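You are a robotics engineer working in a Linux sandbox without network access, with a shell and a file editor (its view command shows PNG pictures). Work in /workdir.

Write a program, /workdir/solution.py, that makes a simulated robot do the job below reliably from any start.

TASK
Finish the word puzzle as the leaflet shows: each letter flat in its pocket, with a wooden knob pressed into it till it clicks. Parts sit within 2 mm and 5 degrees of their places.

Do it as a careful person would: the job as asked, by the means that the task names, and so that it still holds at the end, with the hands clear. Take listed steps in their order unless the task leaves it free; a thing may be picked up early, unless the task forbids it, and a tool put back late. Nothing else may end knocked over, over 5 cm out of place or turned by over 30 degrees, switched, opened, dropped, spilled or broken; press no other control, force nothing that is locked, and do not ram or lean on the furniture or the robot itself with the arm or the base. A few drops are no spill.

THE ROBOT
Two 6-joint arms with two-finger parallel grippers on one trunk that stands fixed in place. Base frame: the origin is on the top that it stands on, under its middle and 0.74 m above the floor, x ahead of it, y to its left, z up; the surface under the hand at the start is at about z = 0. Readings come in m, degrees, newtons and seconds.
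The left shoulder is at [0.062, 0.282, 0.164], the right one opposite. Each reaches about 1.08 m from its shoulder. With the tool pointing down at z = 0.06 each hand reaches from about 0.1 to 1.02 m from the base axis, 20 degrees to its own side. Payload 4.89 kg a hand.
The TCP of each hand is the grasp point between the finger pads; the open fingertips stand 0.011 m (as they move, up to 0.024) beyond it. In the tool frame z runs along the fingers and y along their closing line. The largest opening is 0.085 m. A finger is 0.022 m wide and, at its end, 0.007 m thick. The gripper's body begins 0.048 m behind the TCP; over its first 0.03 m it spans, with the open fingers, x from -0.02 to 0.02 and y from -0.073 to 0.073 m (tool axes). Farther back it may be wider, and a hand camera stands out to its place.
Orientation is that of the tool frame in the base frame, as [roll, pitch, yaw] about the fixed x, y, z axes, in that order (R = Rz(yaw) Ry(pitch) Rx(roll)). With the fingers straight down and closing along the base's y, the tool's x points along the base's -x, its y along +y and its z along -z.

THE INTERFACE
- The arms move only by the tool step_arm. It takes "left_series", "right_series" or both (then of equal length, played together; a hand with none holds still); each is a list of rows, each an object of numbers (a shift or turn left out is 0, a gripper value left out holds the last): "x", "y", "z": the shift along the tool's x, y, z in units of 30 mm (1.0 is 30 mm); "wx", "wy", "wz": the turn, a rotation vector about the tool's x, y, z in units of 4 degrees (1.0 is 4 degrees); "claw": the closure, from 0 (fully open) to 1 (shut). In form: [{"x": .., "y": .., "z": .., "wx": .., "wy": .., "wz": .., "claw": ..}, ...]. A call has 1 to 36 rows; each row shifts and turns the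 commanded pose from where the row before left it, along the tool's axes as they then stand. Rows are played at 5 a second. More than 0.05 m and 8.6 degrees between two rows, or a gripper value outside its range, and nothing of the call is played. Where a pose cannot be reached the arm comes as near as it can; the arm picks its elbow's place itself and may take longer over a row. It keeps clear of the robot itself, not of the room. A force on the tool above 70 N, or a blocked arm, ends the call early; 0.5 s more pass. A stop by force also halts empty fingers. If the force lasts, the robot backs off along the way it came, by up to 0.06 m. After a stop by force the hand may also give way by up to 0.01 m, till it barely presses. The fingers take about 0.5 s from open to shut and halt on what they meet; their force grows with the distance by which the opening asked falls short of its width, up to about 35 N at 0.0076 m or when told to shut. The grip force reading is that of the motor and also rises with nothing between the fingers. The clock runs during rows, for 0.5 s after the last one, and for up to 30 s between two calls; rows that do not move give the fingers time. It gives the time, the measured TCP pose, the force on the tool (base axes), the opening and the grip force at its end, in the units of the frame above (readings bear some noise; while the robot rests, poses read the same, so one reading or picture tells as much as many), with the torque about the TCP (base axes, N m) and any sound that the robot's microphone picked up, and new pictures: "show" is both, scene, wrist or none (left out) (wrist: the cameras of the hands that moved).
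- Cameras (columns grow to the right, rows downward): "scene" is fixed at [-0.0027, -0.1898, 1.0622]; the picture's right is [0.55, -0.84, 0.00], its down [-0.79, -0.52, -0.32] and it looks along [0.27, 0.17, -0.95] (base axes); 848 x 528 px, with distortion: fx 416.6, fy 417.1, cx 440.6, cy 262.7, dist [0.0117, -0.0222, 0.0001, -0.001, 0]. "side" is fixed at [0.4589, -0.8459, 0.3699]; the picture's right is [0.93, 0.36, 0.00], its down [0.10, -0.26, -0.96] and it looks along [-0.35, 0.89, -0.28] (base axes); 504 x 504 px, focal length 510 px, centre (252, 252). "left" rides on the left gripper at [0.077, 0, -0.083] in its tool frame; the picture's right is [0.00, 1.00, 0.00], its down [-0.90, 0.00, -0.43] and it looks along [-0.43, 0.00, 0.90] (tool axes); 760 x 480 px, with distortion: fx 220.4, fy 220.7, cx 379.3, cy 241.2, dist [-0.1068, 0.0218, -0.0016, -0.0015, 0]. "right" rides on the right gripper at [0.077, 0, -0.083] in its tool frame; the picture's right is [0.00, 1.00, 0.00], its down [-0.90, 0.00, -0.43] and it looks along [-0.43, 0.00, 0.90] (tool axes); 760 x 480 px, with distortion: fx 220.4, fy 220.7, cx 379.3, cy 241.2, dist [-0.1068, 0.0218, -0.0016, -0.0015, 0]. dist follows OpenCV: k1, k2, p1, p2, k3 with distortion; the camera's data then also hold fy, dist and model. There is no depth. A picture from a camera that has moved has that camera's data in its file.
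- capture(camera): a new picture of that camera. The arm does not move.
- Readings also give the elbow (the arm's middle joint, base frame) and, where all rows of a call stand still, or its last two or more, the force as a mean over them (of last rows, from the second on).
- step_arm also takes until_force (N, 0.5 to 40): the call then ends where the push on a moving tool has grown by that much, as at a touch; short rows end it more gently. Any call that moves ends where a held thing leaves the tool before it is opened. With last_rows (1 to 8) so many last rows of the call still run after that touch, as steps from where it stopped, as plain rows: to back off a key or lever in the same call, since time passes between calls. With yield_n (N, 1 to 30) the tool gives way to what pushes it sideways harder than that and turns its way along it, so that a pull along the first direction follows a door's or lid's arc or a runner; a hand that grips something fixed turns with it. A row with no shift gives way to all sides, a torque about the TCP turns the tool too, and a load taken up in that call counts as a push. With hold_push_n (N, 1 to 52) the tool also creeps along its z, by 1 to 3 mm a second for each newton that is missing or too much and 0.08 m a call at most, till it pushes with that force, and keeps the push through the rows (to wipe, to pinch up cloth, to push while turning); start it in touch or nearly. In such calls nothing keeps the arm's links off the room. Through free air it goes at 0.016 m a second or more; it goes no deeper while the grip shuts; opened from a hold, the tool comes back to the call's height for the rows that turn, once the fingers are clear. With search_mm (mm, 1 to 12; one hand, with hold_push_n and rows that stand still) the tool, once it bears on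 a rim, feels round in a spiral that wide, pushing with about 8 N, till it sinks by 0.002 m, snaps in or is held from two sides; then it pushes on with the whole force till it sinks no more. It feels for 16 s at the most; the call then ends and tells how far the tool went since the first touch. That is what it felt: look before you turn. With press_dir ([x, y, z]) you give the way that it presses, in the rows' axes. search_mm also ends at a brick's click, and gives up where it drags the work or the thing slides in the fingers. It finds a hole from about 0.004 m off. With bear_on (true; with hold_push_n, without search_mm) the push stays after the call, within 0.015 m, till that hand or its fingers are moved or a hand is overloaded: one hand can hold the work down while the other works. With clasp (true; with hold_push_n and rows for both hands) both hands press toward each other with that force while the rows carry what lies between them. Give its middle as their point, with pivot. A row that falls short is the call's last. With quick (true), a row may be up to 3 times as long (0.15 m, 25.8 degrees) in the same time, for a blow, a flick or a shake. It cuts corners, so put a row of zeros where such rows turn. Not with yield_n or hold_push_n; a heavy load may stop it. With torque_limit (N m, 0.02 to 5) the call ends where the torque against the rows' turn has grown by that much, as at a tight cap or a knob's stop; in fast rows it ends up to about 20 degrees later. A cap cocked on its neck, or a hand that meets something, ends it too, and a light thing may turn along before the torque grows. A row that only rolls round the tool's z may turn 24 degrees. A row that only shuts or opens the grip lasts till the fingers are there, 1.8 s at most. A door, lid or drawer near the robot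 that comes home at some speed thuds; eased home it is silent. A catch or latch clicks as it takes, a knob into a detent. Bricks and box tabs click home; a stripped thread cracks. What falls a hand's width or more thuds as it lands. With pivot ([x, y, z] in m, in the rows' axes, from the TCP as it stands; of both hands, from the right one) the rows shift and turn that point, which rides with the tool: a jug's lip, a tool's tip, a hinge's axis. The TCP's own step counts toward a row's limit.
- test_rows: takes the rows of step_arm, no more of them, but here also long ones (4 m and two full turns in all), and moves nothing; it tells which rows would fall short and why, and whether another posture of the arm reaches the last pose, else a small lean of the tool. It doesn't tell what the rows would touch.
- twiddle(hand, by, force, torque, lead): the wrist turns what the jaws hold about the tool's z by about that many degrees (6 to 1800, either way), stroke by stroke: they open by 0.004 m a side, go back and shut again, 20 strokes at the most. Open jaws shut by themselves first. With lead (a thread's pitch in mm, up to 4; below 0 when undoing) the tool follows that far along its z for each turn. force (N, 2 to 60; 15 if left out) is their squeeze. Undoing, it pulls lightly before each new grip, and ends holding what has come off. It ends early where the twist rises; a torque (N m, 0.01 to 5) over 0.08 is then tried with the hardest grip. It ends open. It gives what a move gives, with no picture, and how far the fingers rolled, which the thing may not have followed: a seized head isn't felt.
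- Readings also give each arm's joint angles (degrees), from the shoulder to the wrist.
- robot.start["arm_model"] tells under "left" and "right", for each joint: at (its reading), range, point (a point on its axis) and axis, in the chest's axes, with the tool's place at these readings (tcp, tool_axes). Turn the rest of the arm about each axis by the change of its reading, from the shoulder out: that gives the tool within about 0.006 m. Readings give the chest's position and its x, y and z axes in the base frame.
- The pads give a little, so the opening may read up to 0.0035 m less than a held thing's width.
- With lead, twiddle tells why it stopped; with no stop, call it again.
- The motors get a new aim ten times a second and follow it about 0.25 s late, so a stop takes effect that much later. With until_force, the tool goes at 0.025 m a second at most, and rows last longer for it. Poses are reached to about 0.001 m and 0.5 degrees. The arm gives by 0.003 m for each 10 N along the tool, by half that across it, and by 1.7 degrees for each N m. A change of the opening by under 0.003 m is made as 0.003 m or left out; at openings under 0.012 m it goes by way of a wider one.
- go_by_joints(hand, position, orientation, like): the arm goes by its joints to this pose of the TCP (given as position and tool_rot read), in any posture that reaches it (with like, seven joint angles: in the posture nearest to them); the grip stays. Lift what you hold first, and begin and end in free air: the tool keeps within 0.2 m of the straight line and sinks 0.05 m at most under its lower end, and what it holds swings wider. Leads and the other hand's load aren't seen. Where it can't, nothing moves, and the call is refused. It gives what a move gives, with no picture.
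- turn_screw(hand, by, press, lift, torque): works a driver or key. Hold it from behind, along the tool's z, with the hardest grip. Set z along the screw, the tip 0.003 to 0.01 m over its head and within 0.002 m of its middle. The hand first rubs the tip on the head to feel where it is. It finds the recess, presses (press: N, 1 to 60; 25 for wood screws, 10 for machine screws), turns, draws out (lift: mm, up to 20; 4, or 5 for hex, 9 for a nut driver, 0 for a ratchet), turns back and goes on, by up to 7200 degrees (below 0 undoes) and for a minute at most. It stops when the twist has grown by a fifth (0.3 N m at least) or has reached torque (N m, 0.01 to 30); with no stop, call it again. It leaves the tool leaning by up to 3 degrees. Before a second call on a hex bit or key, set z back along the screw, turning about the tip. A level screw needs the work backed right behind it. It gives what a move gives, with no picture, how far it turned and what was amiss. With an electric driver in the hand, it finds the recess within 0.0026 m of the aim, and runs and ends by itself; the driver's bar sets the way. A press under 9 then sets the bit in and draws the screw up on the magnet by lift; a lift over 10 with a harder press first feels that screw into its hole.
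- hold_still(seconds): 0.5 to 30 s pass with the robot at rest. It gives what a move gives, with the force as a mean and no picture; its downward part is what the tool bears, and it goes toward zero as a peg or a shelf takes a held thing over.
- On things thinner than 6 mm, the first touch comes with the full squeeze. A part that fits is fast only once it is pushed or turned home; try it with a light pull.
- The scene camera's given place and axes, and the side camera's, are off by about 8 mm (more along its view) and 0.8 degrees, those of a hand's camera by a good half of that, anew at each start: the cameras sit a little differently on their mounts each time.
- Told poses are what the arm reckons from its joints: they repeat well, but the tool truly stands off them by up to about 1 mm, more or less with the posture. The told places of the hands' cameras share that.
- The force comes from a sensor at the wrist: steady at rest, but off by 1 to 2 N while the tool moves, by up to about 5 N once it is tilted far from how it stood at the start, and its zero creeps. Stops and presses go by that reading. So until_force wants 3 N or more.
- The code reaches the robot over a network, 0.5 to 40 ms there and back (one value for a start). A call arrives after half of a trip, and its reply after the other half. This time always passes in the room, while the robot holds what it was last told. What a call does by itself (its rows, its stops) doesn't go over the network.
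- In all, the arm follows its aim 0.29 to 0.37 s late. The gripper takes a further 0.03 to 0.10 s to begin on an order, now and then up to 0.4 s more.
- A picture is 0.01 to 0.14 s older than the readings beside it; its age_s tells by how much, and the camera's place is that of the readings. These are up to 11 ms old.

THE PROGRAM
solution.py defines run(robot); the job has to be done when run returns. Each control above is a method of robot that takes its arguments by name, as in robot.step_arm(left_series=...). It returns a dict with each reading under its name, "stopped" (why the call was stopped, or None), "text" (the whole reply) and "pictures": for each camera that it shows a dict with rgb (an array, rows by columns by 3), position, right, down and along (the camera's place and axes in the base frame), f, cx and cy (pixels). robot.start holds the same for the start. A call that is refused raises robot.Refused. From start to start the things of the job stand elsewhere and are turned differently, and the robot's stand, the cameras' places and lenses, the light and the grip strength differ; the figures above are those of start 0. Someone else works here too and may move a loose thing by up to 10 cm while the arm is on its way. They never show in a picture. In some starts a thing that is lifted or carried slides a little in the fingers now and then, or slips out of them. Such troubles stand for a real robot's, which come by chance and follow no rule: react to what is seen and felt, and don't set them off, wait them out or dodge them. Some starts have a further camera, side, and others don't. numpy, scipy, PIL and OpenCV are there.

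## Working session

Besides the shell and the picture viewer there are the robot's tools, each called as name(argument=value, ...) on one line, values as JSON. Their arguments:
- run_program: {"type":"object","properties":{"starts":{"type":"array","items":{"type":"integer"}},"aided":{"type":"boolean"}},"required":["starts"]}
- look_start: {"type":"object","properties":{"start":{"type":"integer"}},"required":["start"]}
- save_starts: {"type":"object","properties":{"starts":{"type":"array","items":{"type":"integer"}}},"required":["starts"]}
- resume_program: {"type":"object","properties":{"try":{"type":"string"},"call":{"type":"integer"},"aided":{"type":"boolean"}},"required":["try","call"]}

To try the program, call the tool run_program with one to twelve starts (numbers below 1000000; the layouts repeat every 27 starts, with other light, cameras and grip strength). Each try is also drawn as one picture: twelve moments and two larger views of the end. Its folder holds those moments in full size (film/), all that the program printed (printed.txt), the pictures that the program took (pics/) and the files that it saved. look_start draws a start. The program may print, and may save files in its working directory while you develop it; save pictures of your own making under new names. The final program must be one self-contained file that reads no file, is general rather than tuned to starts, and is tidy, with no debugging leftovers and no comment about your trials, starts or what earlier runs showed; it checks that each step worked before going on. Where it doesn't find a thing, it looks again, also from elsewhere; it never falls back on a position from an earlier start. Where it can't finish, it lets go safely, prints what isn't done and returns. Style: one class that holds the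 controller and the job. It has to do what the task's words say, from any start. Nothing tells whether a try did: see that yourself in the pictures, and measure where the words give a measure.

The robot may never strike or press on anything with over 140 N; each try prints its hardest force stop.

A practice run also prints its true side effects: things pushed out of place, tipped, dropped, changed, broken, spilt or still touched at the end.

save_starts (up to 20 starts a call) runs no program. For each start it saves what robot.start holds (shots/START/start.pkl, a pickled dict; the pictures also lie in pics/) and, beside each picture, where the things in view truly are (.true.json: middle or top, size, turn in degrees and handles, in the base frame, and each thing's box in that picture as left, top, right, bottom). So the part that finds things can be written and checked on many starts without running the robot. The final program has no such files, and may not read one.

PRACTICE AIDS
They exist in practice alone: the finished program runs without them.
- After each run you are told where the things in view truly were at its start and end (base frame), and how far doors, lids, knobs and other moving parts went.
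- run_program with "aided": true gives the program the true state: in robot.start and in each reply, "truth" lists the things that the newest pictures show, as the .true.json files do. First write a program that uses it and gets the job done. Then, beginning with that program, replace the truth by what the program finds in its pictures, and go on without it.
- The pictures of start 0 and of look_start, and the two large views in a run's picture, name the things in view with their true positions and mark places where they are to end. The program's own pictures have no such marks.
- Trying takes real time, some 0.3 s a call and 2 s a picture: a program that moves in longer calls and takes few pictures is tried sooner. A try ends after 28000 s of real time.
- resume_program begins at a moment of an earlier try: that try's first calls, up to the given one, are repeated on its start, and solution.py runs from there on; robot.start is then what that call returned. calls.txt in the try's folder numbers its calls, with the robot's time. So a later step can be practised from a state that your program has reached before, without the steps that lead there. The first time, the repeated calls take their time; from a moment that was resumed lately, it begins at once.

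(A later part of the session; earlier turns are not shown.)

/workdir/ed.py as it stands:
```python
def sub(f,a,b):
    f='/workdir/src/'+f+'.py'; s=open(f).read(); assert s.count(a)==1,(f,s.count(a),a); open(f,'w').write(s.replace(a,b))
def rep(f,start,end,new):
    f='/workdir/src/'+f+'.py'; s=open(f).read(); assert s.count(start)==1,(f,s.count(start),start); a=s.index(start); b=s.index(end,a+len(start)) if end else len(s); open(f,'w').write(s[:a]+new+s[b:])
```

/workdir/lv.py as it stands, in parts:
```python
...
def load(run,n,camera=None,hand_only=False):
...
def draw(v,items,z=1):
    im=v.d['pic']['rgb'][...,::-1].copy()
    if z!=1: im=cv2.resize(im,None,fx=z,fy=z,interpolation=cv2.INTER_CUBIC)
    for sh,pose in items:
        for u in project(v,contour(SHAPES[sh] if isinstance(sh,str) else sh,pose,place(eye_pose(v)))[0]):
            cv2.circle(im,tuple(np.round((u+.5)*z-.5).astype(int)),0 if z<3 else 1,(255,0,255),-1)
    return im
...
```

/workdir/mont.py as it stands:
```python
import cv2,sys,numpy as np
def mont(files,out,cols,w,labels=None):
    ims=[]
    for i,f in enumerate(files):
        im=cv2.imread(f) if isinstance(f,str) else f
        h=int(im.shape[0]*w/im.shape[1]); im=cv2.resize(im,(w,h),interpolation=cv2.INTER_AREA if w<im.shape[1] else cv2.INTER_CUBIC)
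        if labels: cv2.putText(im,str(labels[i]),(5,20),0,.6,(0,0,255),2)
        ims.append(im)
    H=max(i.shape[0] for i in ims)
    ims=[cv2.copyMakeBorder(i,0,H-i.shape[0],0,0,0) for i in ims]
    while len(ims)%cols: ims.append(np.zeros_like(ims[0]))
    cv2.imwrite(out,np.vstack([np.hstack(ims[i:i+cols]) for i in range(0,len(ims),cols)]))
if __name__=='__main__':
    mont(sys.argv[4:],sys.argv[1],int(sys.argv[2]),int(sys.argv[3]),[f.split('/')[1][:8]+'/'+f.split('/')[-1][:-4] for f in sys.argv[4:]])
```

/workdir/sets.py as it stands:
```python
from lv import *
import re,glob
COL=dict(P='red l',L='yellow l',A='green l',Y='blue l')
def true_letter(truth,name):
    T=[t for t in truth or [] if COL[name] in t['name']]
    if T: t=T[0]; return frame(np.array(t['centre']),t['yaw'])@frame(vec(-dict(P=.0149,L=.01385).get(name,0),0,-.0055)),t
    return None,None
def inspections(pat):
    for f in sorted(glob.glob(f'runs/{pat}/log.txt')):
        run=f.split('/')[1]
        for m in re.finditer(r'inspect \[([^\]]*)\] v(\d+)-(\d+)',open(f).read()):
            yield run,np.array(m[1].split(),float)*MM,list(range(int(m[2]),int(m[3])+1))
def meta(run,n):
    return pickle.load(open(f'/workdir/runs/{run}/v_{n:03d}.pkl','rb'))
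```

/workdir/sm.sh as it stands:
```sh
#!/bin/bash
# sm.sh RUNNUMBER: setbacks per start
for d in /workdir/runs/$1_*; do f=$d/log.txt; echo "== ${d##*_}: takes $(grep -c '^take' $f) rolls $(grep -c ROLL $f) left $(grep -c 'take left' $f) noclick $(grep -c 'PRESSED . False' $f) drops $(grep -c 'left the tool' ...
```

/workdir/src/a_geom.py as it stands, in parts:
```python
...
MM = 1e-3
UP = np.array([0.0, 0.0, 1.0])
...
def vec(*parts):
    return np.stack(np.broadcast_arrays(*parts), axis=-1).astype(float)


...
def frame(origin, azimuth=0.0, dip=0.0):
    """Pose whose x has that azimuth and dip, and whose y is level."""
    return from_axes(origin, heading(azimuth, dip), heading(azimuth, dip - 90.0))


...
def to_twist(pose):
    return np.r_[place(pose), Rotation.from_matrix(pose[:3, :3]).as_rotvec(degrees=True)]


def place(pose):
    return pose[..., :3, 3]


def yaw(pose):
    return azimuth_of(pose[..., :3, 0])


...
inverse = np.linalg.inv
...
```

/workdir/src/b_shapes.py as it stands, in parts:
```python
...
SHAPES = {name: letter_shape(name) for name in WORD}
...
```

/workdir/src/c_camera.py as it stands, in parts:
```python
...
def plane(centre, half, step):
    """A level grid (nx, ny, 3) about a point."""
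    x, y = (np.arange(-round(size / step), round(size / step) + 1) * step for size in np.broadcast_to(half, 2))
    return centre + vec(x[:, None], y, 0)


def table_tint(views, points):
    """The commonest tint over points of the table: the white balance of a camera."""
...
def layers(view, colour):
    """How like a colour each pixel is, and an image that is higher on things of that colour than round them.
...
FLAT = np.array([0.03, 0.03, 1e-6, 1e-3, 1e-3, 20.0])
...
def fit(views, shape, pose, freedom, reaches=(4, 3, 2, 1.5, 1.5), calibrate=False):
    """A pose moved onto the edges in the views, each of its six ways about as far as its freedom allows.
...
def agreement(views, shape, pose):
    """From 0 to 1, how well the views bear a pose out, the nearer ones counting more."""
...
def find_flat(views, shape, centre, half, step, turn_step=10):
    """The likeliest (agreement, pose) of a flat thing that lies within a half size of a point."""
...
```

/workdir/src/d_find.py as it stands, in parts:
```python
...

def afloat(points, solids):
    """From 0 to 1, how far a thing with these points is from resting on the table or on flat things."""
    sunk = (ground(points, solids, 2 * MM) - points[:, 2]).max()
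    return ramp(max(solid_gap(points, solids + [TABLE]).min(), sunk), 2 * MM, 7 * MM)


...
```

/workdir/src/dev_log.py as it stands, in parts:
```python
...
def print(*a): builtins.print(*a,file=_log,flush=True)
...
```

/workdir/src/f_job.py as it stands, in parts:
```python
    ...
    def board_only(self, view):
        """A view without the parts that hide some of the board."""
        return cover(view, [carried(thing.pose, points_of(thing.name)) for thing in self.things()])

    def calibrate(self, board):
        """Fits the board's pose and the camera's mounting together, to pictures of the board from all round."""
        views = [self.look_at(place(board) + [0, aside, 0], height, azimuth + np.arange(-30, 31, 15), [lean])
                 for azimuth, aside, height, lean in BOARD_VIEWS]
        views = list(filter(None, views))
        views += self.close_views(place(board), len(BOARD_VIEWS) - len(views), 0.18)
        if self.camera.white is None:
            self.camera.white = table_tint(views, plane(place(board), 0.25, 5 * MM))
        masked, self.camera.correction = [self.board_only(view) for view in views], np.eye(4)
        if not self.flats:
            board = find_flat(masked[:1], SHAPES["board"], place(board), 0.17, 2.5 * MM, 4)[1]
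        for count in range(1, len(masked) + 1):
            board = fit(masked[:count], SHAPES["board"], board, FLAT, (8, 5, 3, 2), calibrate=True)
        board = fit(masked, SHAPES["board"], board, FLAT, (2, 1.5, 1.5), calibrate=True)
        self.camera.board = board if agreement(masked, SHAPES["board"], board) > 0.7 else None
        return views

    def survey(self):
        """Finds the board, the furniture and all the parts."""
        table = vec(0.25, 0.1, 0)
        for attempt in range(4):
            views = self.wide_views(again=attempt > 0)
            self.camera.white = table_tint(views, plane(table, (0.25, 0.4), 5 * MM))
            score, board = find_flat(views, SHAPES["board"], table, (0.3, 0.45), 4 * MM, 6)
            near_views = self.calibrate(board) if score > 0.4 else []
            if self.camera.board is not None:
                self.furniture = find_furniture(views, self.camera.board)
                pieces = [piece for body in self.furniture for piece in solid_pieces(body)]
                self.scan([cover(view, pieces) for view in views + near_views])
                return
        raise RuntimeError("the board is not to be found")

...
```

run_program(starts=[13,14,15,24,25,26,28,38,46,39,49,34], aided=true)

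```text
start 13: the program ran to its end; ended at 619 s after 395 calls; force stops 0; side effects: none; picture: runs/023_start13/film.png
truly, at the start (base frame, m): red letter middle [0.421, 0.003, 0.006], turned -97.0 degrees; yellow letter middle [0.081, 0.294, 0.006], turned -51.0 degrees; green letter middle [0.426, 0.121, 0.006], turned -20.0 degrees; blue letter middle [0.309, -0.058, 0.006], turned 93.0 degrees; wooden knob middle [0.193, 0.03, 0.018], turned 84.0 degrees; wooden knob middle [0.263, -0.119, 0.006], turned -96.0 degrees; wooden knob middle [0.378, 0.294, 0.007], turned 106.0 degrees; wooden knob middle [0.148, 0.0, 0.006], turned 88.0 degrees; leaflet middle [0.595, 0.218, 0.133], turned -86.0 degrees; brown supply box middle [0.57, 0.68, 0.05], turned -85.0 degrees; white supply box middle [0.3, 0.66, 0.028], turned -87.0 degrees; knob block middle [0.335, 0.16, 0.009], turned -90.0 degrees; white supply box middle [0.56, -0.37, 0.05], turned -92.0 degrees; puzzle board middle [0.215, 0.16, 0.006], turned -90.0 degrees
truly, at the end (base frame, m): red letter middle [0.215, 0.259, 0.011], turned -90.0 degrees; yellow letter middle [0.215, 0.196, 0.011], turned -91.0 degrees; green letter middle [0.215, 0.129, 0.011], turned -90.0 degrees; blue letter middle [0.215, 0.065, 0.011], turned -90.0 degrees; wooden knob middle [0.207, 0.21, 0.024], turned -120.0 degrees; wooden knob middle [0.215, 0.065, 0.024], turned 15.0 degrees; wooden knob middle [0.229, 0.129, 0.024], turned 137.0 degrees; wooden knob middle [0.209, 0.274, 0.024], turned -60.0 degrees; puzzle board middle [0.215, 0.161, 0.006], turned -90.0 degrees; knob block middle [0.335, 0.16, 0.009], turned -90.0 degrees; leaflet middle [0.595, 0.218, 0.133], turned -86.0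 degrees
done PLAY t 619.3 pics 86 cpu 49

start 14: the program ran to its end; ended at 591 s after 393 calls; force stops 0; side effects: none; picture: runs/023_start14/film.png
truly, at the start (base frame, m): red letter middle [0.101, -0.054, 0.006], turned -8.0 degrees; yellow letter middle [0.191, 0.383, 0.006], turned -90.0 degrees; green letter middle [0.321, 0.34, 0.006], turned -167.0 degrees; blue letter middle [0.012, 0.132, 0.006], turned 17.0 degrees; wooden knob middle [0.367, -0.065, 0.006], turned 21.0 degrees; wooden knob middle [0.159, 0.228, 0.018], turned 29.0 degrees; wooden knob middle [0.3, -0.108, 0.006], turned -26.0 degrees; wooden knob middle [0.339, 0.149, 0.006], turned -152.0 degrees; leaflet middle [0.525, 0.211, 0.133], turned -94.0 degrees; brown supply box middle [0.52, 0.68, 0.05], turned -85.0 degrees; white supply box middle [0.51, -0.37, 0.05], turned -92.0 degrees
truly, at the end (base frame, m): red letter middle [0.165, 0.259, 0.011], turned -90.0 degrees; yellow letter middle [0.165, 0.196, 0.011], turned -89.0 degrees; green letter middle [0.165, 0.129, 0.011], turned -89.0 degrees; blue letter middle [0.166, 0.064, 0.011], turned -90.0 degrees; wooden knob middle [0.179, 0.129, 0.024], turned -30.0 degrees; wooden knob middle [0.159, 0.274, 0.024], turned -90.0 degrees; wooden knob middle [0.157, 0.21, 0.024], turned -13.0 degrees; wooden knob middle [0.166, 0.064, 0.025], turned -30.0 degrees; puzzle board middle [0.165, 0.16, 0.006], turned -90.0 degrees; knob block middle [0.285, 0.16, 0.009], turned -90.0 degrees; leaflet middle [0.525, 0.211, 0.133], turned -94.0 degrees
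done PLAY t 591.1 pics 86 cpu 48

start 15: the program ran to its end; ended at 573 s after 373 calls; force stops 0; side effects: none; picture: runs/023_start15/film.png
truly, at the start (base frame, m): red letter middle [0.278, -0.152, 0.006], turned -68.0 degrees; yellow letter middle [0.483, 0.164, 0.006], turned -95.0 degrees; green letter middle [0.262, 0.349, 0.006], turned 24.0 degrees; blue letter middle [0.148, -0.116, 0.006], turned 34.0 degrees; wooden knob middle [0.463, 0.052, 0.006], turned -3.0 degrees; wooden knob middle [0.145, 0.264, 0.006], turned 73.0 degrees; wooden knob middle [0.196, 0.066, 0.01], turned -111.0 degrees; wooden knob middle [0.45, 0.313, 0.006], turned 169.0 degrees; brown supply box middle [0.62, 0.63, 0.05], turned -85.0 degrees; leaflet middle [0.645, 0.117, 0.133], turned -91.0 degrees; white supply box middle [0.35, 0.61, 0.028], turned -87.0 degrees; knob block middle [0.385, 0.11, 0.009], turned -90.0 degrees; puzzle board middle [0.265, 0.11, 0.006], turned -90.0 degrees
truly, at the end (base frame, m): red letter middle [0.265, 0.208, 0.011], turned -90.0 degrees; yellow letter middle [0.265, 0.146, 0.011], turned -90.0 degrees; green letter middle [0.265, 0.079, 0.011], turned -90.0 degrees; blue letter middle [0.265, 0.014, 0.011], turned -90.0 degrees; wooden knob middle [0.265, 0.014, 0.024], turned -136.0 degrees; wooden knob middle [0.257, 0.16, 0.024], turned 165.0 degrees; wooden knob middle [0.259, 0.223, 0.024], turned 60.0 degrees; wooden knob middle [0.279, 0.079, 0.024], turned 119.0 degrees; puzzle board middle [0.265, 0.11, 0.006], turned -90.0 degrees; knob block middle [0.385, 0.11, 0.009], turned -90.0 degrees; leaflet middle [0.645, 0.117, 0.133], turned -91.0 degrees
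done PLAY t 573.3 pics 82 cpu 39

start 24: the program ran to its end; ended at 698 s after 442 calls; force stops 0; side effects: none; picture: runs/023_start24/film.png
truly, at the start (base frame, m): red letter middle [0.043, -0.109, 0.006], turned -1.0 degrees; yellow letter middle [-0.007, 0.164, 0.006], turned 91.0 degrees; green letter middle [0.329, 0.213, 0.006], turned -31.0 degrees; blue letter middle [0.262, -0.147, 0.006], turned -81.0 degrees; wooden knob middle [0.118, -0.131, 0.006], turned -37.0 degrees; wooden knob middle [0.22, 0.216, 0.006], turned 68.0 degrees; wooden knob middle [0.156, 0.259, 0.006], turned 30.0 degrees; wooden knob middle [0.097, 0.144, 0.006], turned -157.0 degrees; leaflet middle [0.55, 0.09, 0.133], turned -94.0 degrees; brown supply box middle [0.52, 0.58, 0.05], turned -85.0 degrees; knob block middle [0.285, 0.06, 0.009], turned -90.0 degrees; white supply box middle [0.25, 0.56, 0.028], turned -87.0 degrees; puzzle board middle [0.165, 0.06, 0.006], turned -90.0 degrees
truly, at the end (base frame, m): red letter middle [0.165, 0.159, 0.011], turned -91.0 degrees; yellow letter middle [0.165, 0.095, 0.011], turned -90.0 degrees; green letter middle [0.165, 0.029, 0.011], turned -89.0 degrees; blue letter middle [0.165, -0.035, 0.011], turned -90.0 degrees; wooden knob middle [0.165, -0.035, 0.024], turned 180.0 degrees; wooden knob middle [0.159, 0.173, 0.024], turned 76.0 degrees; wooden knob middle [0.179, 0.03, 0.024], turned 135.0 degrees; wooden knob middle [0.157, 0.109, 0.024], turned -104.0 degrees; puzzle board middle [0.165, 0.061, 0.006], turned -90.0 degrees; knob block middle [0.285, 0.06, 0.009], turned -90.0 degrees; leaflet middle [0.55, 0.09, 0.133], turned -94.0 degrees
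done PLAY t 698.5 pics 97 cpu 54

start 25: the program ran to its end; ended at 735 s after 479 calls; force stops 0; side effects: none; picture: runs/023_start25/film.png
truly, at the start (base frame, m): red letter middle [0.066, -0.163, 0.006], turned 154.0 degrees; yellow letter middle [0.116, 0.262, 0.006], turned 23.0 degrees; green letter middle [0.203, 0.362, 0.006], turned -122.0 degrees; blue letter middle [0.316, -0.108, 0.006], turned 51.0 degrees; wooden knob middle [0.469, -0.022, 0.006], turned -127.0 degrees; wooden knob middle [0.153, 0.119, 0.006], turned 159.0 degrees; wooden knob middle [0.195, 0.016, 0.006], turned -71.0 degrees; wooden knob middle [0.374, 0.301, 0.006], turned -39.0 degrees; brown supply box middle [0.62, 0.63, 0.05], turned -85.0 degrees; leaflet middle [0.632, 0.137, 0.133], turned -91.0 degrees; white supply box middle [0.61, -0.42, 0.05], turned -92.0 degrees; white supply box middle [0.35, 0.61, 0.028], turned -87.0 degrees; knob block middle [0.385, 0.11, 0.009], turned -90.0 degrees; brown supply box middle [0.36, -0.39, 0.028], turned -94.0 degrees
truly, at the end (base frame, m): red letter middle [0.264, 0.209, 0.011], turned -90.0 degrees; yellow letter middle [0.264, 0.145, 0.011], turned -90.0 degrees; green letter middle [0.265, 0.079, 0.011], turned -90.0 degrees; blue letter middle [0.265, 0.016, 0.011], turned -90.0 degrees; wooden knob middle [0.265, 0.016, 0.025], turned 15.0 degrees; wooden knob middle [0.258, 0.224, 0.024], turned -90.0 degrees; wooden knob middle [0.256, 0.159, 0.024], turned -90.0 degrees; wooden knob middle [0.279, 0.08, 0.024], turned 45.0 degrees; puzzle board middle [0.265, 0.111, 0.006], turned -90.0 degrees; knob block middle [0.385, 0.11, 0.009], turned -90.0 degrees; leaflet middle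 [0.632, 0.137, 0.133], turned -91.0 degrees
done PLAY t 735.2 pics 110 cpu 51

start 26: the program ran to its end; ended at 1033 s after 679 calls; force stops 0; side effects: none; picture: runs/023_start26/film.png
truly, at the start (base frame, m): red letter middle [0.261, -0.213, 0.006], turned -66.0 degrees; yellow letter middle [0.254, 0.283, 0.006], turned 95.0 degrees; green letter middle [0.249, 0.385, 0.006], turned -125.0 degrees; blue letter middle [0.418, -0.093, 0.006], turned -17.0 degrees; wooden knob middle [0.396, -0.221, 0.006], turned -14.0 degrees; wooden knob middle [0.119, 0.287, 0.006], turned 74.0 degrees; wooden knob middle [0.376, 0.202, 0.006], turned 146.0 degrees; wooden knob middle [0.281, -0.034, 0.014], turned -6.0 degrees; leaflet middle [0.584, 0.007, 0.133], turned -90.0 degrees; knob block middle [0.335, 0.06, 0.009], turned -90.0 degrees; brown supply box middle [0.57, 0.58, 0.05], turned -85.0 degrees; white supply box middle [0.56, -0.47, 0.05], turned -92.0 degrees; puzzle board middle [0.215, 0.06, 0.006], turned -90.0 degrees
truly, at the end (base frame, m): red letter middle [0.215, 0.159, 0.011], turned -90.0 degrees; yellow letter middle [0.215, 0.096, 0.011], turned -90.0 degrees; green letter middle [0.214, 0.029, 0.011], turned -90.0 degrees; blue letter middle [0.215, -0.035, 0.011], turned -90.0 degrees; wooden knob middle [0.207, 0.11, 0.024], turned -30.0 degrees; wooden knob middle [0.209, 0.174, 0.024], turned 150.0 degrees; wooden knob middle [0.215, -0.035, 0.024], turned -90.0 degrees; wooden knob middle [0.229, 0.029, 0.024], turned -55.0 degrees; puzzle board middle [0.215, 0.061, 0.006], turned -90.0 degrees; knob block middle [0.335, 0.06, 0.009], turned -90.0 degrees; leaflet middle [0.584, 0.007, 0.133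], turned -90.0 degrees
done PLAY t 1033.1 pics 149 cpu 85

start 28: the program ran to its end; ended at 682 s after 444 calls; force stops 0; side effects: none; picture: runs/023_start28/film.png
truly, at the start (base frame, m): red letter middle [0.113, -0.002, 0.006], turned 92.0 degrees; yellow letter middle [0.456, 0.186, 0.006], turned 177.0 degrees; green letter middle [0.445, 0.444, 0.006], turned 171.0 degrees; blue letter middle [0.342, -0.01, 0.006], turned -152.0 degrees; wooden knob middle [0.23, 0.002, 0.006], turned -126.0 degrees; wooden knob middle [0.154, 0.325, 0.006], turned -108.0 degrees; wooden knob middle [0.243, 0.166, 0.016], turned -32.0 degrees; wooden knob middle [0.271, 0.448, 0.006], turned -148.0 degrees; brown supply box middle [0.62, 0.73, 0.05], turned -85.0 degrees; leaflet middle [0.629, 0.234, 0.133], turned -98.0 degrees; white supply box middle [0.35, 0.71, 0.028], turned -87.0 degrees; knob block middle [0.385, 0.21, 0.009], turned -90.0 degrees; puzzle board middle [0.265, 0.21, 0.006], turned -90.0 degrees
truly, at the end (base frame, m): red letter middle [0.266, 0.309, 0.011], turned -91.0 degrees; yellow letter middle [0.266, 0.246, 0.011], turned -91.0 degrees; green letter middle [0.265, 0.179, 0.011], turned -91.0 degrees; blue letter middle [0.265, 0.115, 0.011], turned -90.0 degrees; wooden knob middle [0.261, 0.324, 0.024], turned -75.0 degrees; wooden knob middle [0.279, 0.179, 0.024], turned -73.0 degrees; wooden knob middle [0.258, 0.261, 0.024], turned -75.0 degrees; wooden knob middle [0.265, 0.115, 0.024], turned 15.0 degrees; puzzle board middle [0.266, 0.211, 0.006], turned -90.0 degrees; knob block middle [0.385, 0.21, 0.009], turned -90.0 degrees; leaflet middle [0.629, 0.234, 0.133], turned -98.0 degrees
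done PLAY t 681.9 pics 101 cpu 51

start 38: the program ran to its end; ended at 627 s after 407 calls; force stops 0; side effects: none; picture: runs/023_start38/film.png
truly, at the start (base frame, m): red letter middle [0.098, 0.017, 0.006], turned 162.0 degrees; yellow letter middle [0.091, 0.29, 0.006], turned -153.0 degrees; green letter middle [0.078, 0.177, 0.006], turned -80.0 degrees; blue letter middle [0.218, -0.138, 0.006], turned 26.0 degrees; wooden knob middle [0.29, 0.033, 0.006], turned -145.0 degrees; wooden knob middle [0.118, 0.283, 0.017], turned 35.0 degrees; wooden knob middle [0.305, 0.23, 0.006], turned 127.0 degrees; wooden knob middle [0.098, 0.211, 0.006], turned -90.0 degrees; leaflet middle [0.561, 0.087, 0.133], turned -100.0 degrees; knob block middle [0.335, 0.11, 0.009], turned -90.0 degrees; white supply box middle [0.3, 0.61, 0.028], turned -87.0 degrees; brown supply box middle [0.57, 0.63, 0.05], turned -85.0 degrees; puzzle board middle [0.215, 0.11, 0.006], turned -90.0 degrees
truly, at the end (base frame, m): red letter middle [0.216, 0.209, 0.011], turned -91.0 degrees; yellow letter middle [0.216, 0.146, 0.011], turned -90.0 degrees; green letter middle [0.217, 0.079, 0.011], turned -90.0 degrees; blue letter middle [0.216, 0.015, 0.011], turned -90.0 degrees; wooden knob middle [0.216, 0.016, 0.024], turned 13.0 degrees; wooden knob middle [0.209, 0.16, 0.024], turned 8.0 degrees; wooden knob middle [0.21, 0.224, 0.024], turned -4.0 degrees; wooden knob middle [0.231, 0.079, 0.024], turned 15.0 degrees; puzzle board middle [0.216, 0.111, 0.006], turned -90.0 degrees; knob block middle [0.335, 0.11, 0.009], turned -90.0 degrees; leaflet middle [0.561, 0.087, 0.133], turned -100.0 degrees
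done PLAY t 626.7 pics 90 cpu 52

start 46: the program ran to its end; ended at 628 s after 394 calls; force stops 0; side effects: none; picture: runs/023_start46/film.png
truly, at the start (base frame, m): red letter middle [0.322, -0.123, 0.006], turned -91.0 degrees; yellow letter middle [0.302, 0.384, 0.006], turned 136.0 degrees; green letter middle [0.438, 0.303, 0.006], turned 7.0 degrees; blue letter middle [0.103, -0.008, 0.006], turned 26.0 degrees; wooden knob middle [0.486, -0.01, 0.006], turned -27.0 degrees; wooden knob middle [0.279, -0.015, 0.018], turned 153.0 degrees; wooden knob middle [0.378, 0.235, 0.007], turned -34.0 degrees; wooden knob middle [0.396, -0.166, 0.006], turned 13.0 degrees; brown supply box middle [0.62, 0.63, 0.05], turned -85.0 degrees; white supply box middle [0.35, 0.61, 0.028], turned -87.0 degrees; leaflet middle [0.627, 0.18, 0.133], turned -95.0 degrees; knob block middle [0.385, 0.11, 0.009], turned -90.0 degrees; puzzle board middle [0.265, 0.11, 0.006], turned -90.0 degrees
truly, at the end (base frame, m): red letter middle [0.265, 0.209, 0.011], turned -90.0 degrees; yellow letter middle [0.266, 0.146, 0.011], turned -90.0 degrees; green letter middle [0.266, 0.079, 0.011], turned -89.0 degrees; blue letter middle [0.267, 0.016, 0.011], turned -90.0 degrees; wooden knob middle [0.267, 0.016, 0.024], turned 47.0 degrees; wooden knob middle [0.258, 0.16, 0.024], turned -106.0 degrees; wooden knob middle [0.28, 0.079, 0.024], turned 34.0 degrees; wooden knob middle [0.259, 0.224, 0.024], turned -46.0 degrees; puzzle board middle [0.266, 0.111, 0.006], turned -90.0 degrees; knob block middle [0.385, 0.11, 0.009], turned -90.0 degrees; leaflet middle [0.627, 0.18, 0.133], turned -95.0 degrees
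done PLAY t 627.9 pics 86 cpu 48

start 39: the program ran to its end; ended at 759 s after 496 calls; force stops 0; side effects: none; picture: runs/023_start39/film.png
truly, at the start (base frame, m): red letter middle [0.155, -0.169, 0.006], turned -6.0 degrees; yellow letter middle [0.323, 0.278, 0.006], turned 123.0 degrees; green letter middle [0.095, 0.295, 0.006], turned 30.0 degrees; blue letter middle [0.278, -0.252, 0.006], turned 49.0 degrees; wooden knob middle [0.106, 0.045, 0.006], turned 161.0 degrees; wooden knob middle [0.3, -0.002, 0.006], turned 142.0 degrees; wooden knob middle [0.304, 0.11, 0.006], turned -179.0 degrees; wooden knob middle [0.378, 0.099, 0.006], turned 163.0 degrees; leaflet middle [0.549, 0.083, 0.133], turned -92.0 degrees; brown supply box middle [0.57, 0.58, 0.05], turned -85.0 degrees; knob block middle [0.335, 0.06, 0.009], turned -90.0 degrees; white supply box middle [0.3, 0.56, 0.028], turned -87.0 degrees; puzzle board middle [0.215, 0.06, 0.006], turned -90.0 degrees
truly, at the end (base frame, m): red letter middle [0.216, 0.158, 0.011], turned -91.0 degrees; yellow letter middle [0.215, 0.095, 0.011], turned -90.0 degrees; green letter middle [0.215, 0.027, 0.011], turned -90.0 degrees; blue letter middle [0.214, -0.037, 0.011], turned -90.0 degrees; wooden knob middle [0.21, 0.173, 0.024], turned 2.0 degrees; wooden knob middle [0.214, -0.038, 0.024], turned -90.0 degrees; wooden knob middle [0.207, 0.109, 0.024], turned -15.0 degrees; wooden knob middle [0.229, 0.027, 0.024], turned -179.0 degrees; puzzle board middle [0.215, 0.059, 0.006], turned -90.0 degrees; knob block middle [0.333, 0.06, 0.009], turned -89.0 degrees; leaflet middle [0.549, 0.083, 0.133], turned -92.0 degrees
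done PLAY t 759.0 pics 110 cpu 63

start 49: the program ran to its end; ended at 685 s after 454 calls; force stops 0; side effects: none; picture: runs/023_start49/film.png
truly, at the start (base frame, m): red letter middle [0.103, -0.091, 0.006], turned -41.0 degrees; yellow letter middle [0.271, 0.337, 0.006], turned -142.0 degrees; green letter middle [0.341, 0.189, 0.006], turned 171.0 degrees; blue letter middle [0.353, -0.238, 0.006], turned -169.0 degrees; wooden knob middle [0.103, -0.081, 0.017], turned -115.0 degrees; wooden knob middle [0.391, 0.088, 0.006], turned -73.0 degrees; wooden knob middle [0.281, -0.203, 0.006], turned -25.0 degrees; wooden knob middle [0.191, 0.238, 0.006], turned 73.0 degrees; leaflet middle [0.538, 0.16, 0.133], turned -89.0 degrees; white supply box middle [0.56, -0.47, 0.05], turned -92.0 degrees; knob block middle [0.353, 0.01, 0.009], turned -85.0 degrees; brown supply box middle [0.31, -0.44, 0.028], turned -94.0 degrees; puzzle board middle [0.215, 0.06, 0.006], turned -90.0 degrees
truly, at the end (base frame, m): red letter middle [0.214, 0.159, 0.011], turned -90.0 degrees; yellow letter middle [0.214, 0.096, 0.011], turned -89.0 degrees; green letter middle [0.214, 0.029, 0.011], turned -90.0 degrees; blue letter middle [0.214, -0.034, 0.011], turned -90.0 degrees; wooden knob middle [0.208, 0.174, 0.024], turned 16.0 degrees; wooden knob middle [0.228, 0.029, 0.024], turned 121.0 degrees; wooden knob middle [0.214, -0.034, 0.024], turned 179.0 degrees; wooden knob middle [0.206, 0.11, 0.024], turned 14.0 degrees; puzzle board middle [0.215, 0.061, 0.006], turned -90.0 degrees; knob block middle [0.353, 0.01, 0.009], turned -85.0 degrees; leaflet middle [0.538, 0.16, 0.133], turned -89.0 degrees
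done PLAY t 684.9 pics 98 cpu 50

start 34: the program ran to its end; ended at 116 s after 75 calls; force stops 0; side effects: none; picture: runs/023_start34/film.png
truly, at the start (base frame, m): red letter middle [0.367, -0.044, 0.006], turned 11.0 degrees; yellow letter middle [0.372, 0.131, 0.006], turned 19.0 degrees; green letter middle [0.34, 0.261, 0.006], turned 49.0 degrees; blue letter middle [0.265, -0.223, 0.006], turned 36.0 degrees; wooden knob middle [0.088, 0.17, 0.006], turned 155.0 degrees; wooden knob middle [0.294, -0.138, 0.006], turned 11.0 degrees; wooden knob middle [0.076, -0.175, 0.006], turned 134.0 degrees; wooden knob middle [0.215, 0.129, 0.017], turned -174.0 degrees; leaflet middle [0.534, 0.109, 0.133], turned -93.0 degrees; brown supply box middle [0.52, 0.58, 0.05], turned -85.0 degrees; knob block middle [0.285, 0.06, 0.009], turned -90.0 degrees; puzzle board middle [0.165, 0.06, 0.006], turned -90.0 degrees
truly, at the end (base frame, m): red letter middle [0.367, -0.044, 0.006], turned 11.0 degrees; yellow letter middle [0.372, 0.131, 0.006], turned 19.0 degrees; green letter middle [0.34, 0.261, 0.006], turned 49.0 degrees; blue letter middle [0.265, -0.223, 0.006], turned 36.0 degrees; wooden knob middle [0.088, 0.17, 0.006], turned 155.0 degrees; wooden knob middle [0.294, -0.138, 0.006], turned 11.0 degrees; wooden knob middle [0.076, -0.175, 0.006], turned 134.0 degrees; wooden knob middle [0.215, 0.129, 0.017], turned -174.0 degrees; white supply box middle [0.25, 0.56, 0.028], turned -87.0 degrees; brown supply box middle [0.52, 0.58, 0.05], turned -85.0 degrees; leaflet middle [0.534, 0.109, 0.133], turned -93.0 degrees; knob block middle [0.285, 0.06, 0.009], turned -90.0 degrees; puzzle board middle [0.165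, 0.06, 0.006], turned -90.0 degrees
done  t 115.5 pics 35 cpu 6
```

```bash
cd /workdir; ./sm.sh 023; cat runs/023_start34/log.txt | cut -c1-200; python - <<'E'
from sets import *
for r in sorted(glob.glob('runs/02[023]*')):
    f=sorted(glob.glob(r+'/v_*.pkl'))[-1]; d=pickle.load(open(f,'rb'))
    z=[t['centre'][2] for t in d['truth'] or [] if 'wooden knob' in t['name']]
    if z and max(z)>.0244 and len(d['fixed'])==4: print(r,[(t['name'][:6],t['centre'][2],t['tilt']) for t in d['truth'] if 'letter' in t['name'] or 'wooden' in t['name']])
E
python lv.py 023_start34 0 1 2 3
```

```text
== start13: takes 10 rolls 0 left 0 noclick 0 drops 0 scans 1 tf 0 pecks 9 lay 4
== start14: takes 10 rolls 0 left 0 noclick 0 drops 0 scans 1 tf 0 pecks 8 lay 4
== start15: takes 8 rolls 1 left 0 noclick 0 drops 0 scans 1 tf 0 pecks 9 lay 4
== start24: takes 12 rolls 0 left 0 noclick 0 drops 0 scans 1 tf 0 pecks 10 lay 4
== start25: takes 15 rolls 0 left 0 noclick 0 drops 0 scans 1 tf 0 pecks 8 lay 5
      1  L: a part is not where it was.
      3  A: the fingers came down on something.
== start26: takes 26 rolls 0 left 0 noclick 0 drops 3 scans 1 tf 5 pecks 14 lay 5
      2  L: the arm did not get where it was going.
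      3  Y: the arm did not get where it was going.
      3  Y: a part has slipped out.
== start28: takes 12 rolls 0 left 0 noclick 0 drops 0 scans 1 tf 0 pecks 8 lay 5
== start34: takes 0 rolls 0 left 0 noclick 0 drops 0 scans 0 tf 0 pecks 0 lay 0
== start38: takes 11 rolls 0 left 0 noclick 0 drops 0 scans 1 tf 0 pecks 9 lay 4
== start39: takes 13 rolls 2 left 0 noclick 0 drops 1 scans 1 tf 1 pecks 11 lay 5
      1  Y: the arm did not get where it was going.
== start46: takes 10 rolls 0 left 0 noclick 0 drops 0 scans 1 tf 0 pecks 10 lay 4
== start49: takes 12 rolls 0 left 0 noclick 0 drops 0 scans 1 tf 0 pecks 12 lay 4
 <cali 0.25>calibrate right 5 False [-11.6  -0.5   5.1   0.6  -0.1   2.7]
Not finished, as the board is not to be found. Still to do: P, L, A, Y.
runs/020_start5 [('red le', 0.011, 0), ('yellow', 0.011, 0), ('green ', 0.011, 0), ('blue l', 0.011, 0), ('wooden', 0.024, 1), ('wooden', 0.025, 1), ('wooden', 0.024, 0), ('wooden', 0.024, 0)]
runs/022_start21 [('red le', 0.011, 0), ('yellow', 0.011, 0), ('green ', 0.011, 0), ('blue l', 0.011, 0), ('wooden', 0.024, 0), ('wooden', 0.024, 0), ('wooden', 0.024, 0), ('wooden', 0.025, 1)]
runs/023_start14 [('red le', 0.011, 0), ('yellow', 0.011, 0), ('green ', 0.011, 0), ('blue l', 0.011, 0), ('wooden', 0.024, 0), ('wooden', 0.024, 0), ('wooden', 0.024, 0), ('wooden', 0.025, 0)]
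runs/023_start25 [('red le', 0.011, 0), ('yellow', 0.011, 0), ('green ', 0.011, 0), ('blue l', 0.011, 0), ('wooden', 0.025, 1), ('wooden', 0.024, 0), ('wooden', 0.024, 0), ('wooden', 0.024, 0)]
```

View /workdir/v/a.png

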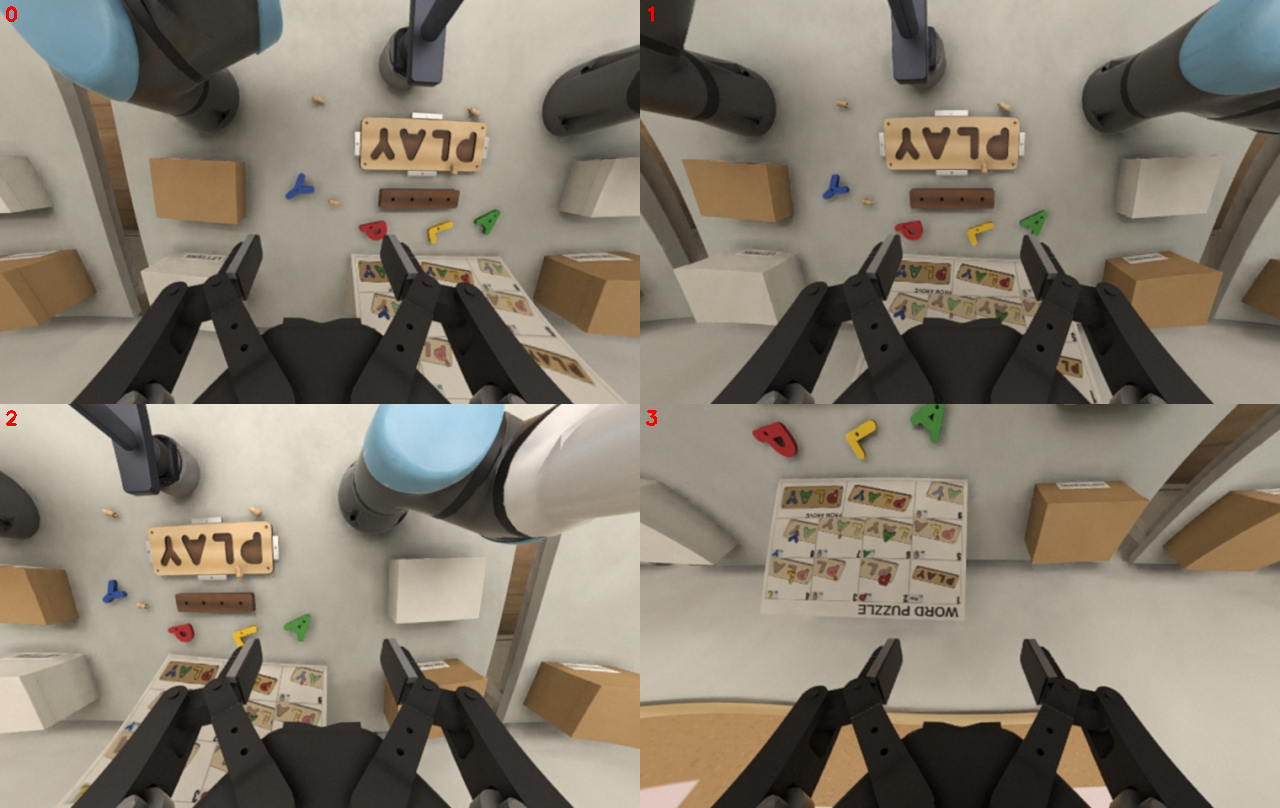

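```bash
cd /workdir && cat > u31.py <<'E'
from sets import *
run='023_start34'
cam=Record(correction=np.eye(4),white=None,board=None)
W=[load(run,n,cam) for n in range(6)]; V=[load(run,n,cam) for n in range(6,11)]
table=vec(.25,.1,0)
cam.white=table_tint(W,plane(table,(.25,.4),5*MM)); print('white',cam.white)
s,b=find_flat(W,SHAPES['board'],table,(.3,.45),4*MM,6); print(s,place(b),yaw(b))
s,b=find_flat(V[:1],SHAPES['board'],place(b),.17,2.5*MM,4); print(s,place(b),yaw(b))
ims=[draw(V[0],[('board',b)])]
for k in range(1,6):
    b=fit(V[:k],SHAPES['board'],b,FLAT,(8,5,3,2),calibrate=True); print(k,place(b)*1e3,yaw(b),to_twist(cam.correction)*[1e3,1e3,1e3,1,1,1],[round(agreement([v],SHAPES['board'],b),2) for v in V])
ims+=[draw(V[0],[('board',b)]),np.uint8(cv2.merge([layers(V[0],'wood')[0]*255]*3)),draw(V[2],[('board',b)])]
mont(ims,'v/a.png',2,640,range(4))
E
python u31.py
```

```text
white [0.04 0.1 ]
0.6294247267995332 [ 0.17  0.06 -0.  ] -90.03878746336287
0.3621964021460357 [ 0.17  0.02 -0.  ] 89.88989749503729
1 [169.03  14.19  -0.  ] 90.239675767959 [ 0.21 -1.87  3.63 -0.78 -1.46 -0.7 ] [np.float64(0.36), np.float64(0.1), np.float64(0.17), np.float64(0.15), np.float64(0.11)]
2 [167.4   11.51  -0.  ] 88.62884051777297 [ 0.33 -2.07  4.26 -0.48 -3.35  0.7 ] [np.float64(0.37), np.float64(0.21), np.float64(0.19), np.float64(0.07), np.float64(0.24)]
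3 [167.83  13.18  -0.  ] 88.2219042416212 [-2.87  1.28  5.95  0.4  -2.08  1.23] [np.float64(0.36), np.float64(0.21), np.float64(0.25), np.float64(0.1), np.float64(0.18)]
4 [165.72  13.48  -0.  ] 88.24734044814363 [-3.91 -3.13  3.82 -0.29 -1.91  1.16] [np.float64(0.31), np.float64(0.22), np.float64(0.25), np.float64(0.24), np.float64(0.1)]
5 [166.03  15.34  -0.  ] 87.45258056881485 [-10.77  -0.47   4.91   0.57  -0.31   2.64] [np.float64(0.29), np.float64(0.22), np.float64(0.24), np.float64(0.25), np.float64(0.24)]
```

View /workdir/v/a.png

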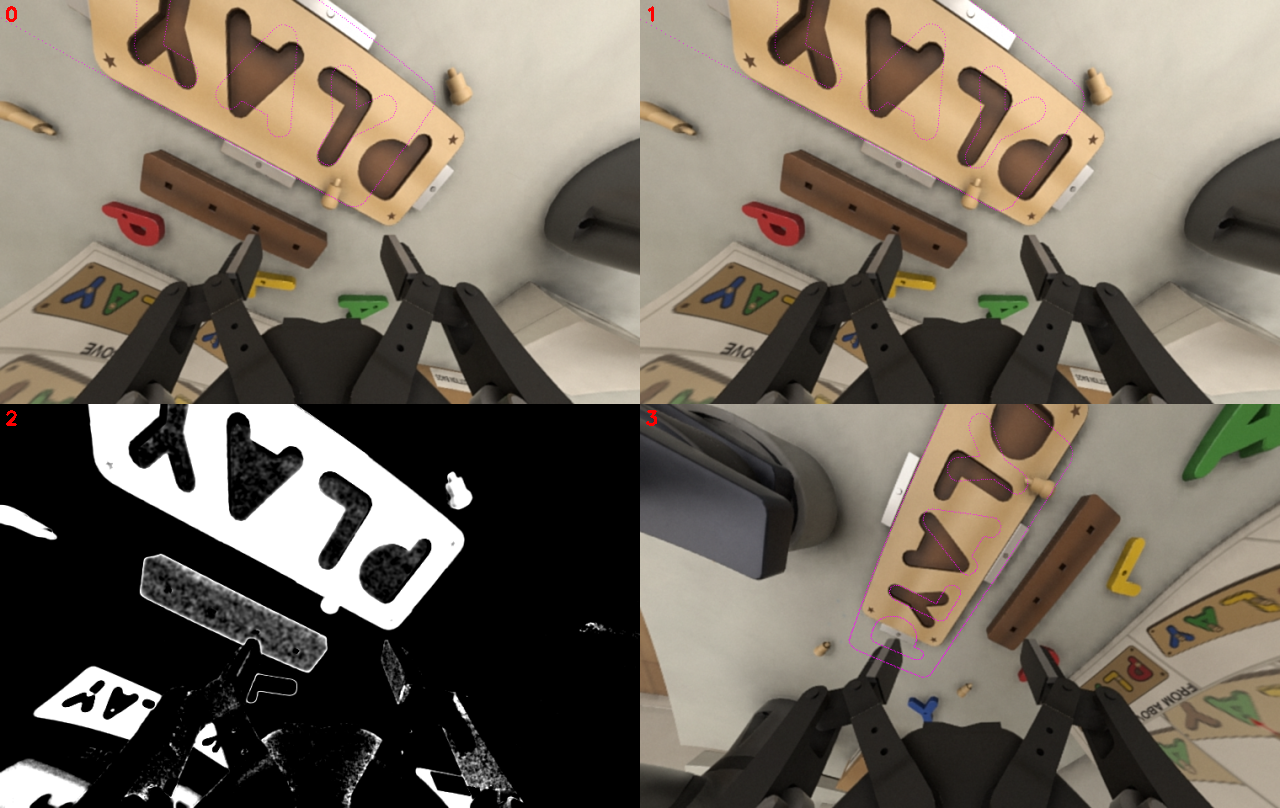

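```bash
cd /workdir && python - <<'E'
from ed import *
rep('f_job','        masked, self.camera.correction = [self.board_only','    def survey(','''        self.camera.board = fit_mounting([self.board_only(view) for view in views], board) if views else None
        return views

''')
sub('d_find','def afloat(','''def fit_mounting(views, rough):
    """The board's pose, fitted together with the correction of the views' camera; None, and no correction, if that fails."""
    shape, camera = SHAPES["board"], views[0].camera
    searched = (find_flat([view], shape, place(rough), 0.17, 2.5 * MM, 3)[1] for view in views[::-1])
    for guess in itertools.chain([rough], searched):
        for pose in (guess, guess @ frame(0 * UP, 180)):
            for count in range(1, len(views) + 1):
                pose = fit(views[:count], shape, pose, FLAT, (12, 8, 5, 3, 2), calibrate=True)
            pose = fit(views, shape, pose, FLAT, (2, 1.5, 1.5), calibrate=True)
            if agreement(views, shape, pose) > 0.8:
                return pose
            camera.correction = np.eye(4)
    return None


def afloat(''')
sub('f_job','''            self.camera.white = table_tint(views, plane(table, (0.25, 0.4), 5 * MM))
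''','''            self.camera.white = table_tint(views, plane(table, (0.25, 0.4), 5 * MM))
''')
E
cat > u32.py <<'E'
from sets import *
import multiprocessing as mp,time
_a=agreement; LOG=[]
def agreement(v,s,p):
    a=_a(v,s,p)
    if sys._getframe(1).f_code.co_name=='fit_mounting': LOG.append(round(float(a),2))
    return a
import lv; lv.agreement=agreement
def job(run):
    cam=Record(correction=np.eye(4),white=None,board=None); LOG.clear()
    W=[load(run,n,cam) for n in range(6)]; V=[load(run,n,cam) for n in range(6,11)]
    table=vec(.25,.1,0)
    cam.white=table_tint(W,plane(table,(.25,.4),5*MM))
    s,b0=find_flat(W,SHAPES['board'],table,(.3,.45),4*MM,6)
    b=fit_mounting(V,b0); old=meta(run,11)['camera']
    return f"{run[:3]}/{run[9:]} wide {s:.2f} {LOG}"+('' if b is None or old.board is None else f" d{np.abs(to_twist(inverse(old.correction)@cam.correction)[:3]).max()*1e3:.1f}")
with mp.Pool(2) as P: print(' | '.join(P.map(job,[r[5:] for r in sorted(glob.glob('runs/02[023]*'))])))
E
timeout 560 python u32.py
```

```text
020/0 wide 0.98 [0.99] d0.0 | 020/1 wide 0.98 [0.98] d0.0 | 020/10 wide 0.99 [1.0] d0.0 | 020/11 wide 0.84 [0.99] d0.0 | 020/2 wide 0.81 [1.0] d0.0 | 020/3 wide 0.77 [0.99] d0.0 | 020/4 wide 0.80 [0.99] | 020/5 wide 0.90 [1.0] d0.0 | 020/6 wide 0.89 [1.0] d0.0 | 020/7 wide 0.94 [0.99] d0.0 | 020/8 wide 0.95 [1.0] d0.0 | 020/9 wide 0.98 [0.98] | 022/12 wide 0.84 [0.99] d0.0 | 022/13 wide 0.97 [0.98] d0.0 | 022/14 wide 0.97 [0.99] d0.0 | 022/15 wide 0.82 [1.0] d0.0 | 022/16 wide 0.97 [1.0] d0.0 | 022/17 wide 0.94 [0.99] d0.0 | 022/18 wide 0.96 [0.98] d0.0 | 022/19 wide 0.96 [0.99] d0.0 | 022/20 wide 0.86 [1.0] d0.0 | 022/21 wide 0.89 [0.99] d0.0 | 022/22 wide 0.98 [0.99] d0.0 | 022/23 wide 0.93 [1.0] d0.0 | 023/13 wide 0.97 [0.98] d0.0 | 023/14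 wide 0.98 [0.99] d0.0 | 023/15 wide 0.83 [1.0] d0.0 | 023/24 wide 0.96 [1.0] d0.0 | 023/25 wide 0.83 [0.99] d0.0 | 023/26 wide 0.98 [1.0] d0.0 | 023/28 wide 0.98 [0.99] d0.0 | 023/34 wide 0.63 [0.99] | 023/38 wide 0.76 [0.99] d0.0 | 023/39 wide 0.97 [0.99] d0.0 | 023/46 wide 0.77 [0.98] d0.0 | 023/49 wide 0.97 [0.99] d0.0
```

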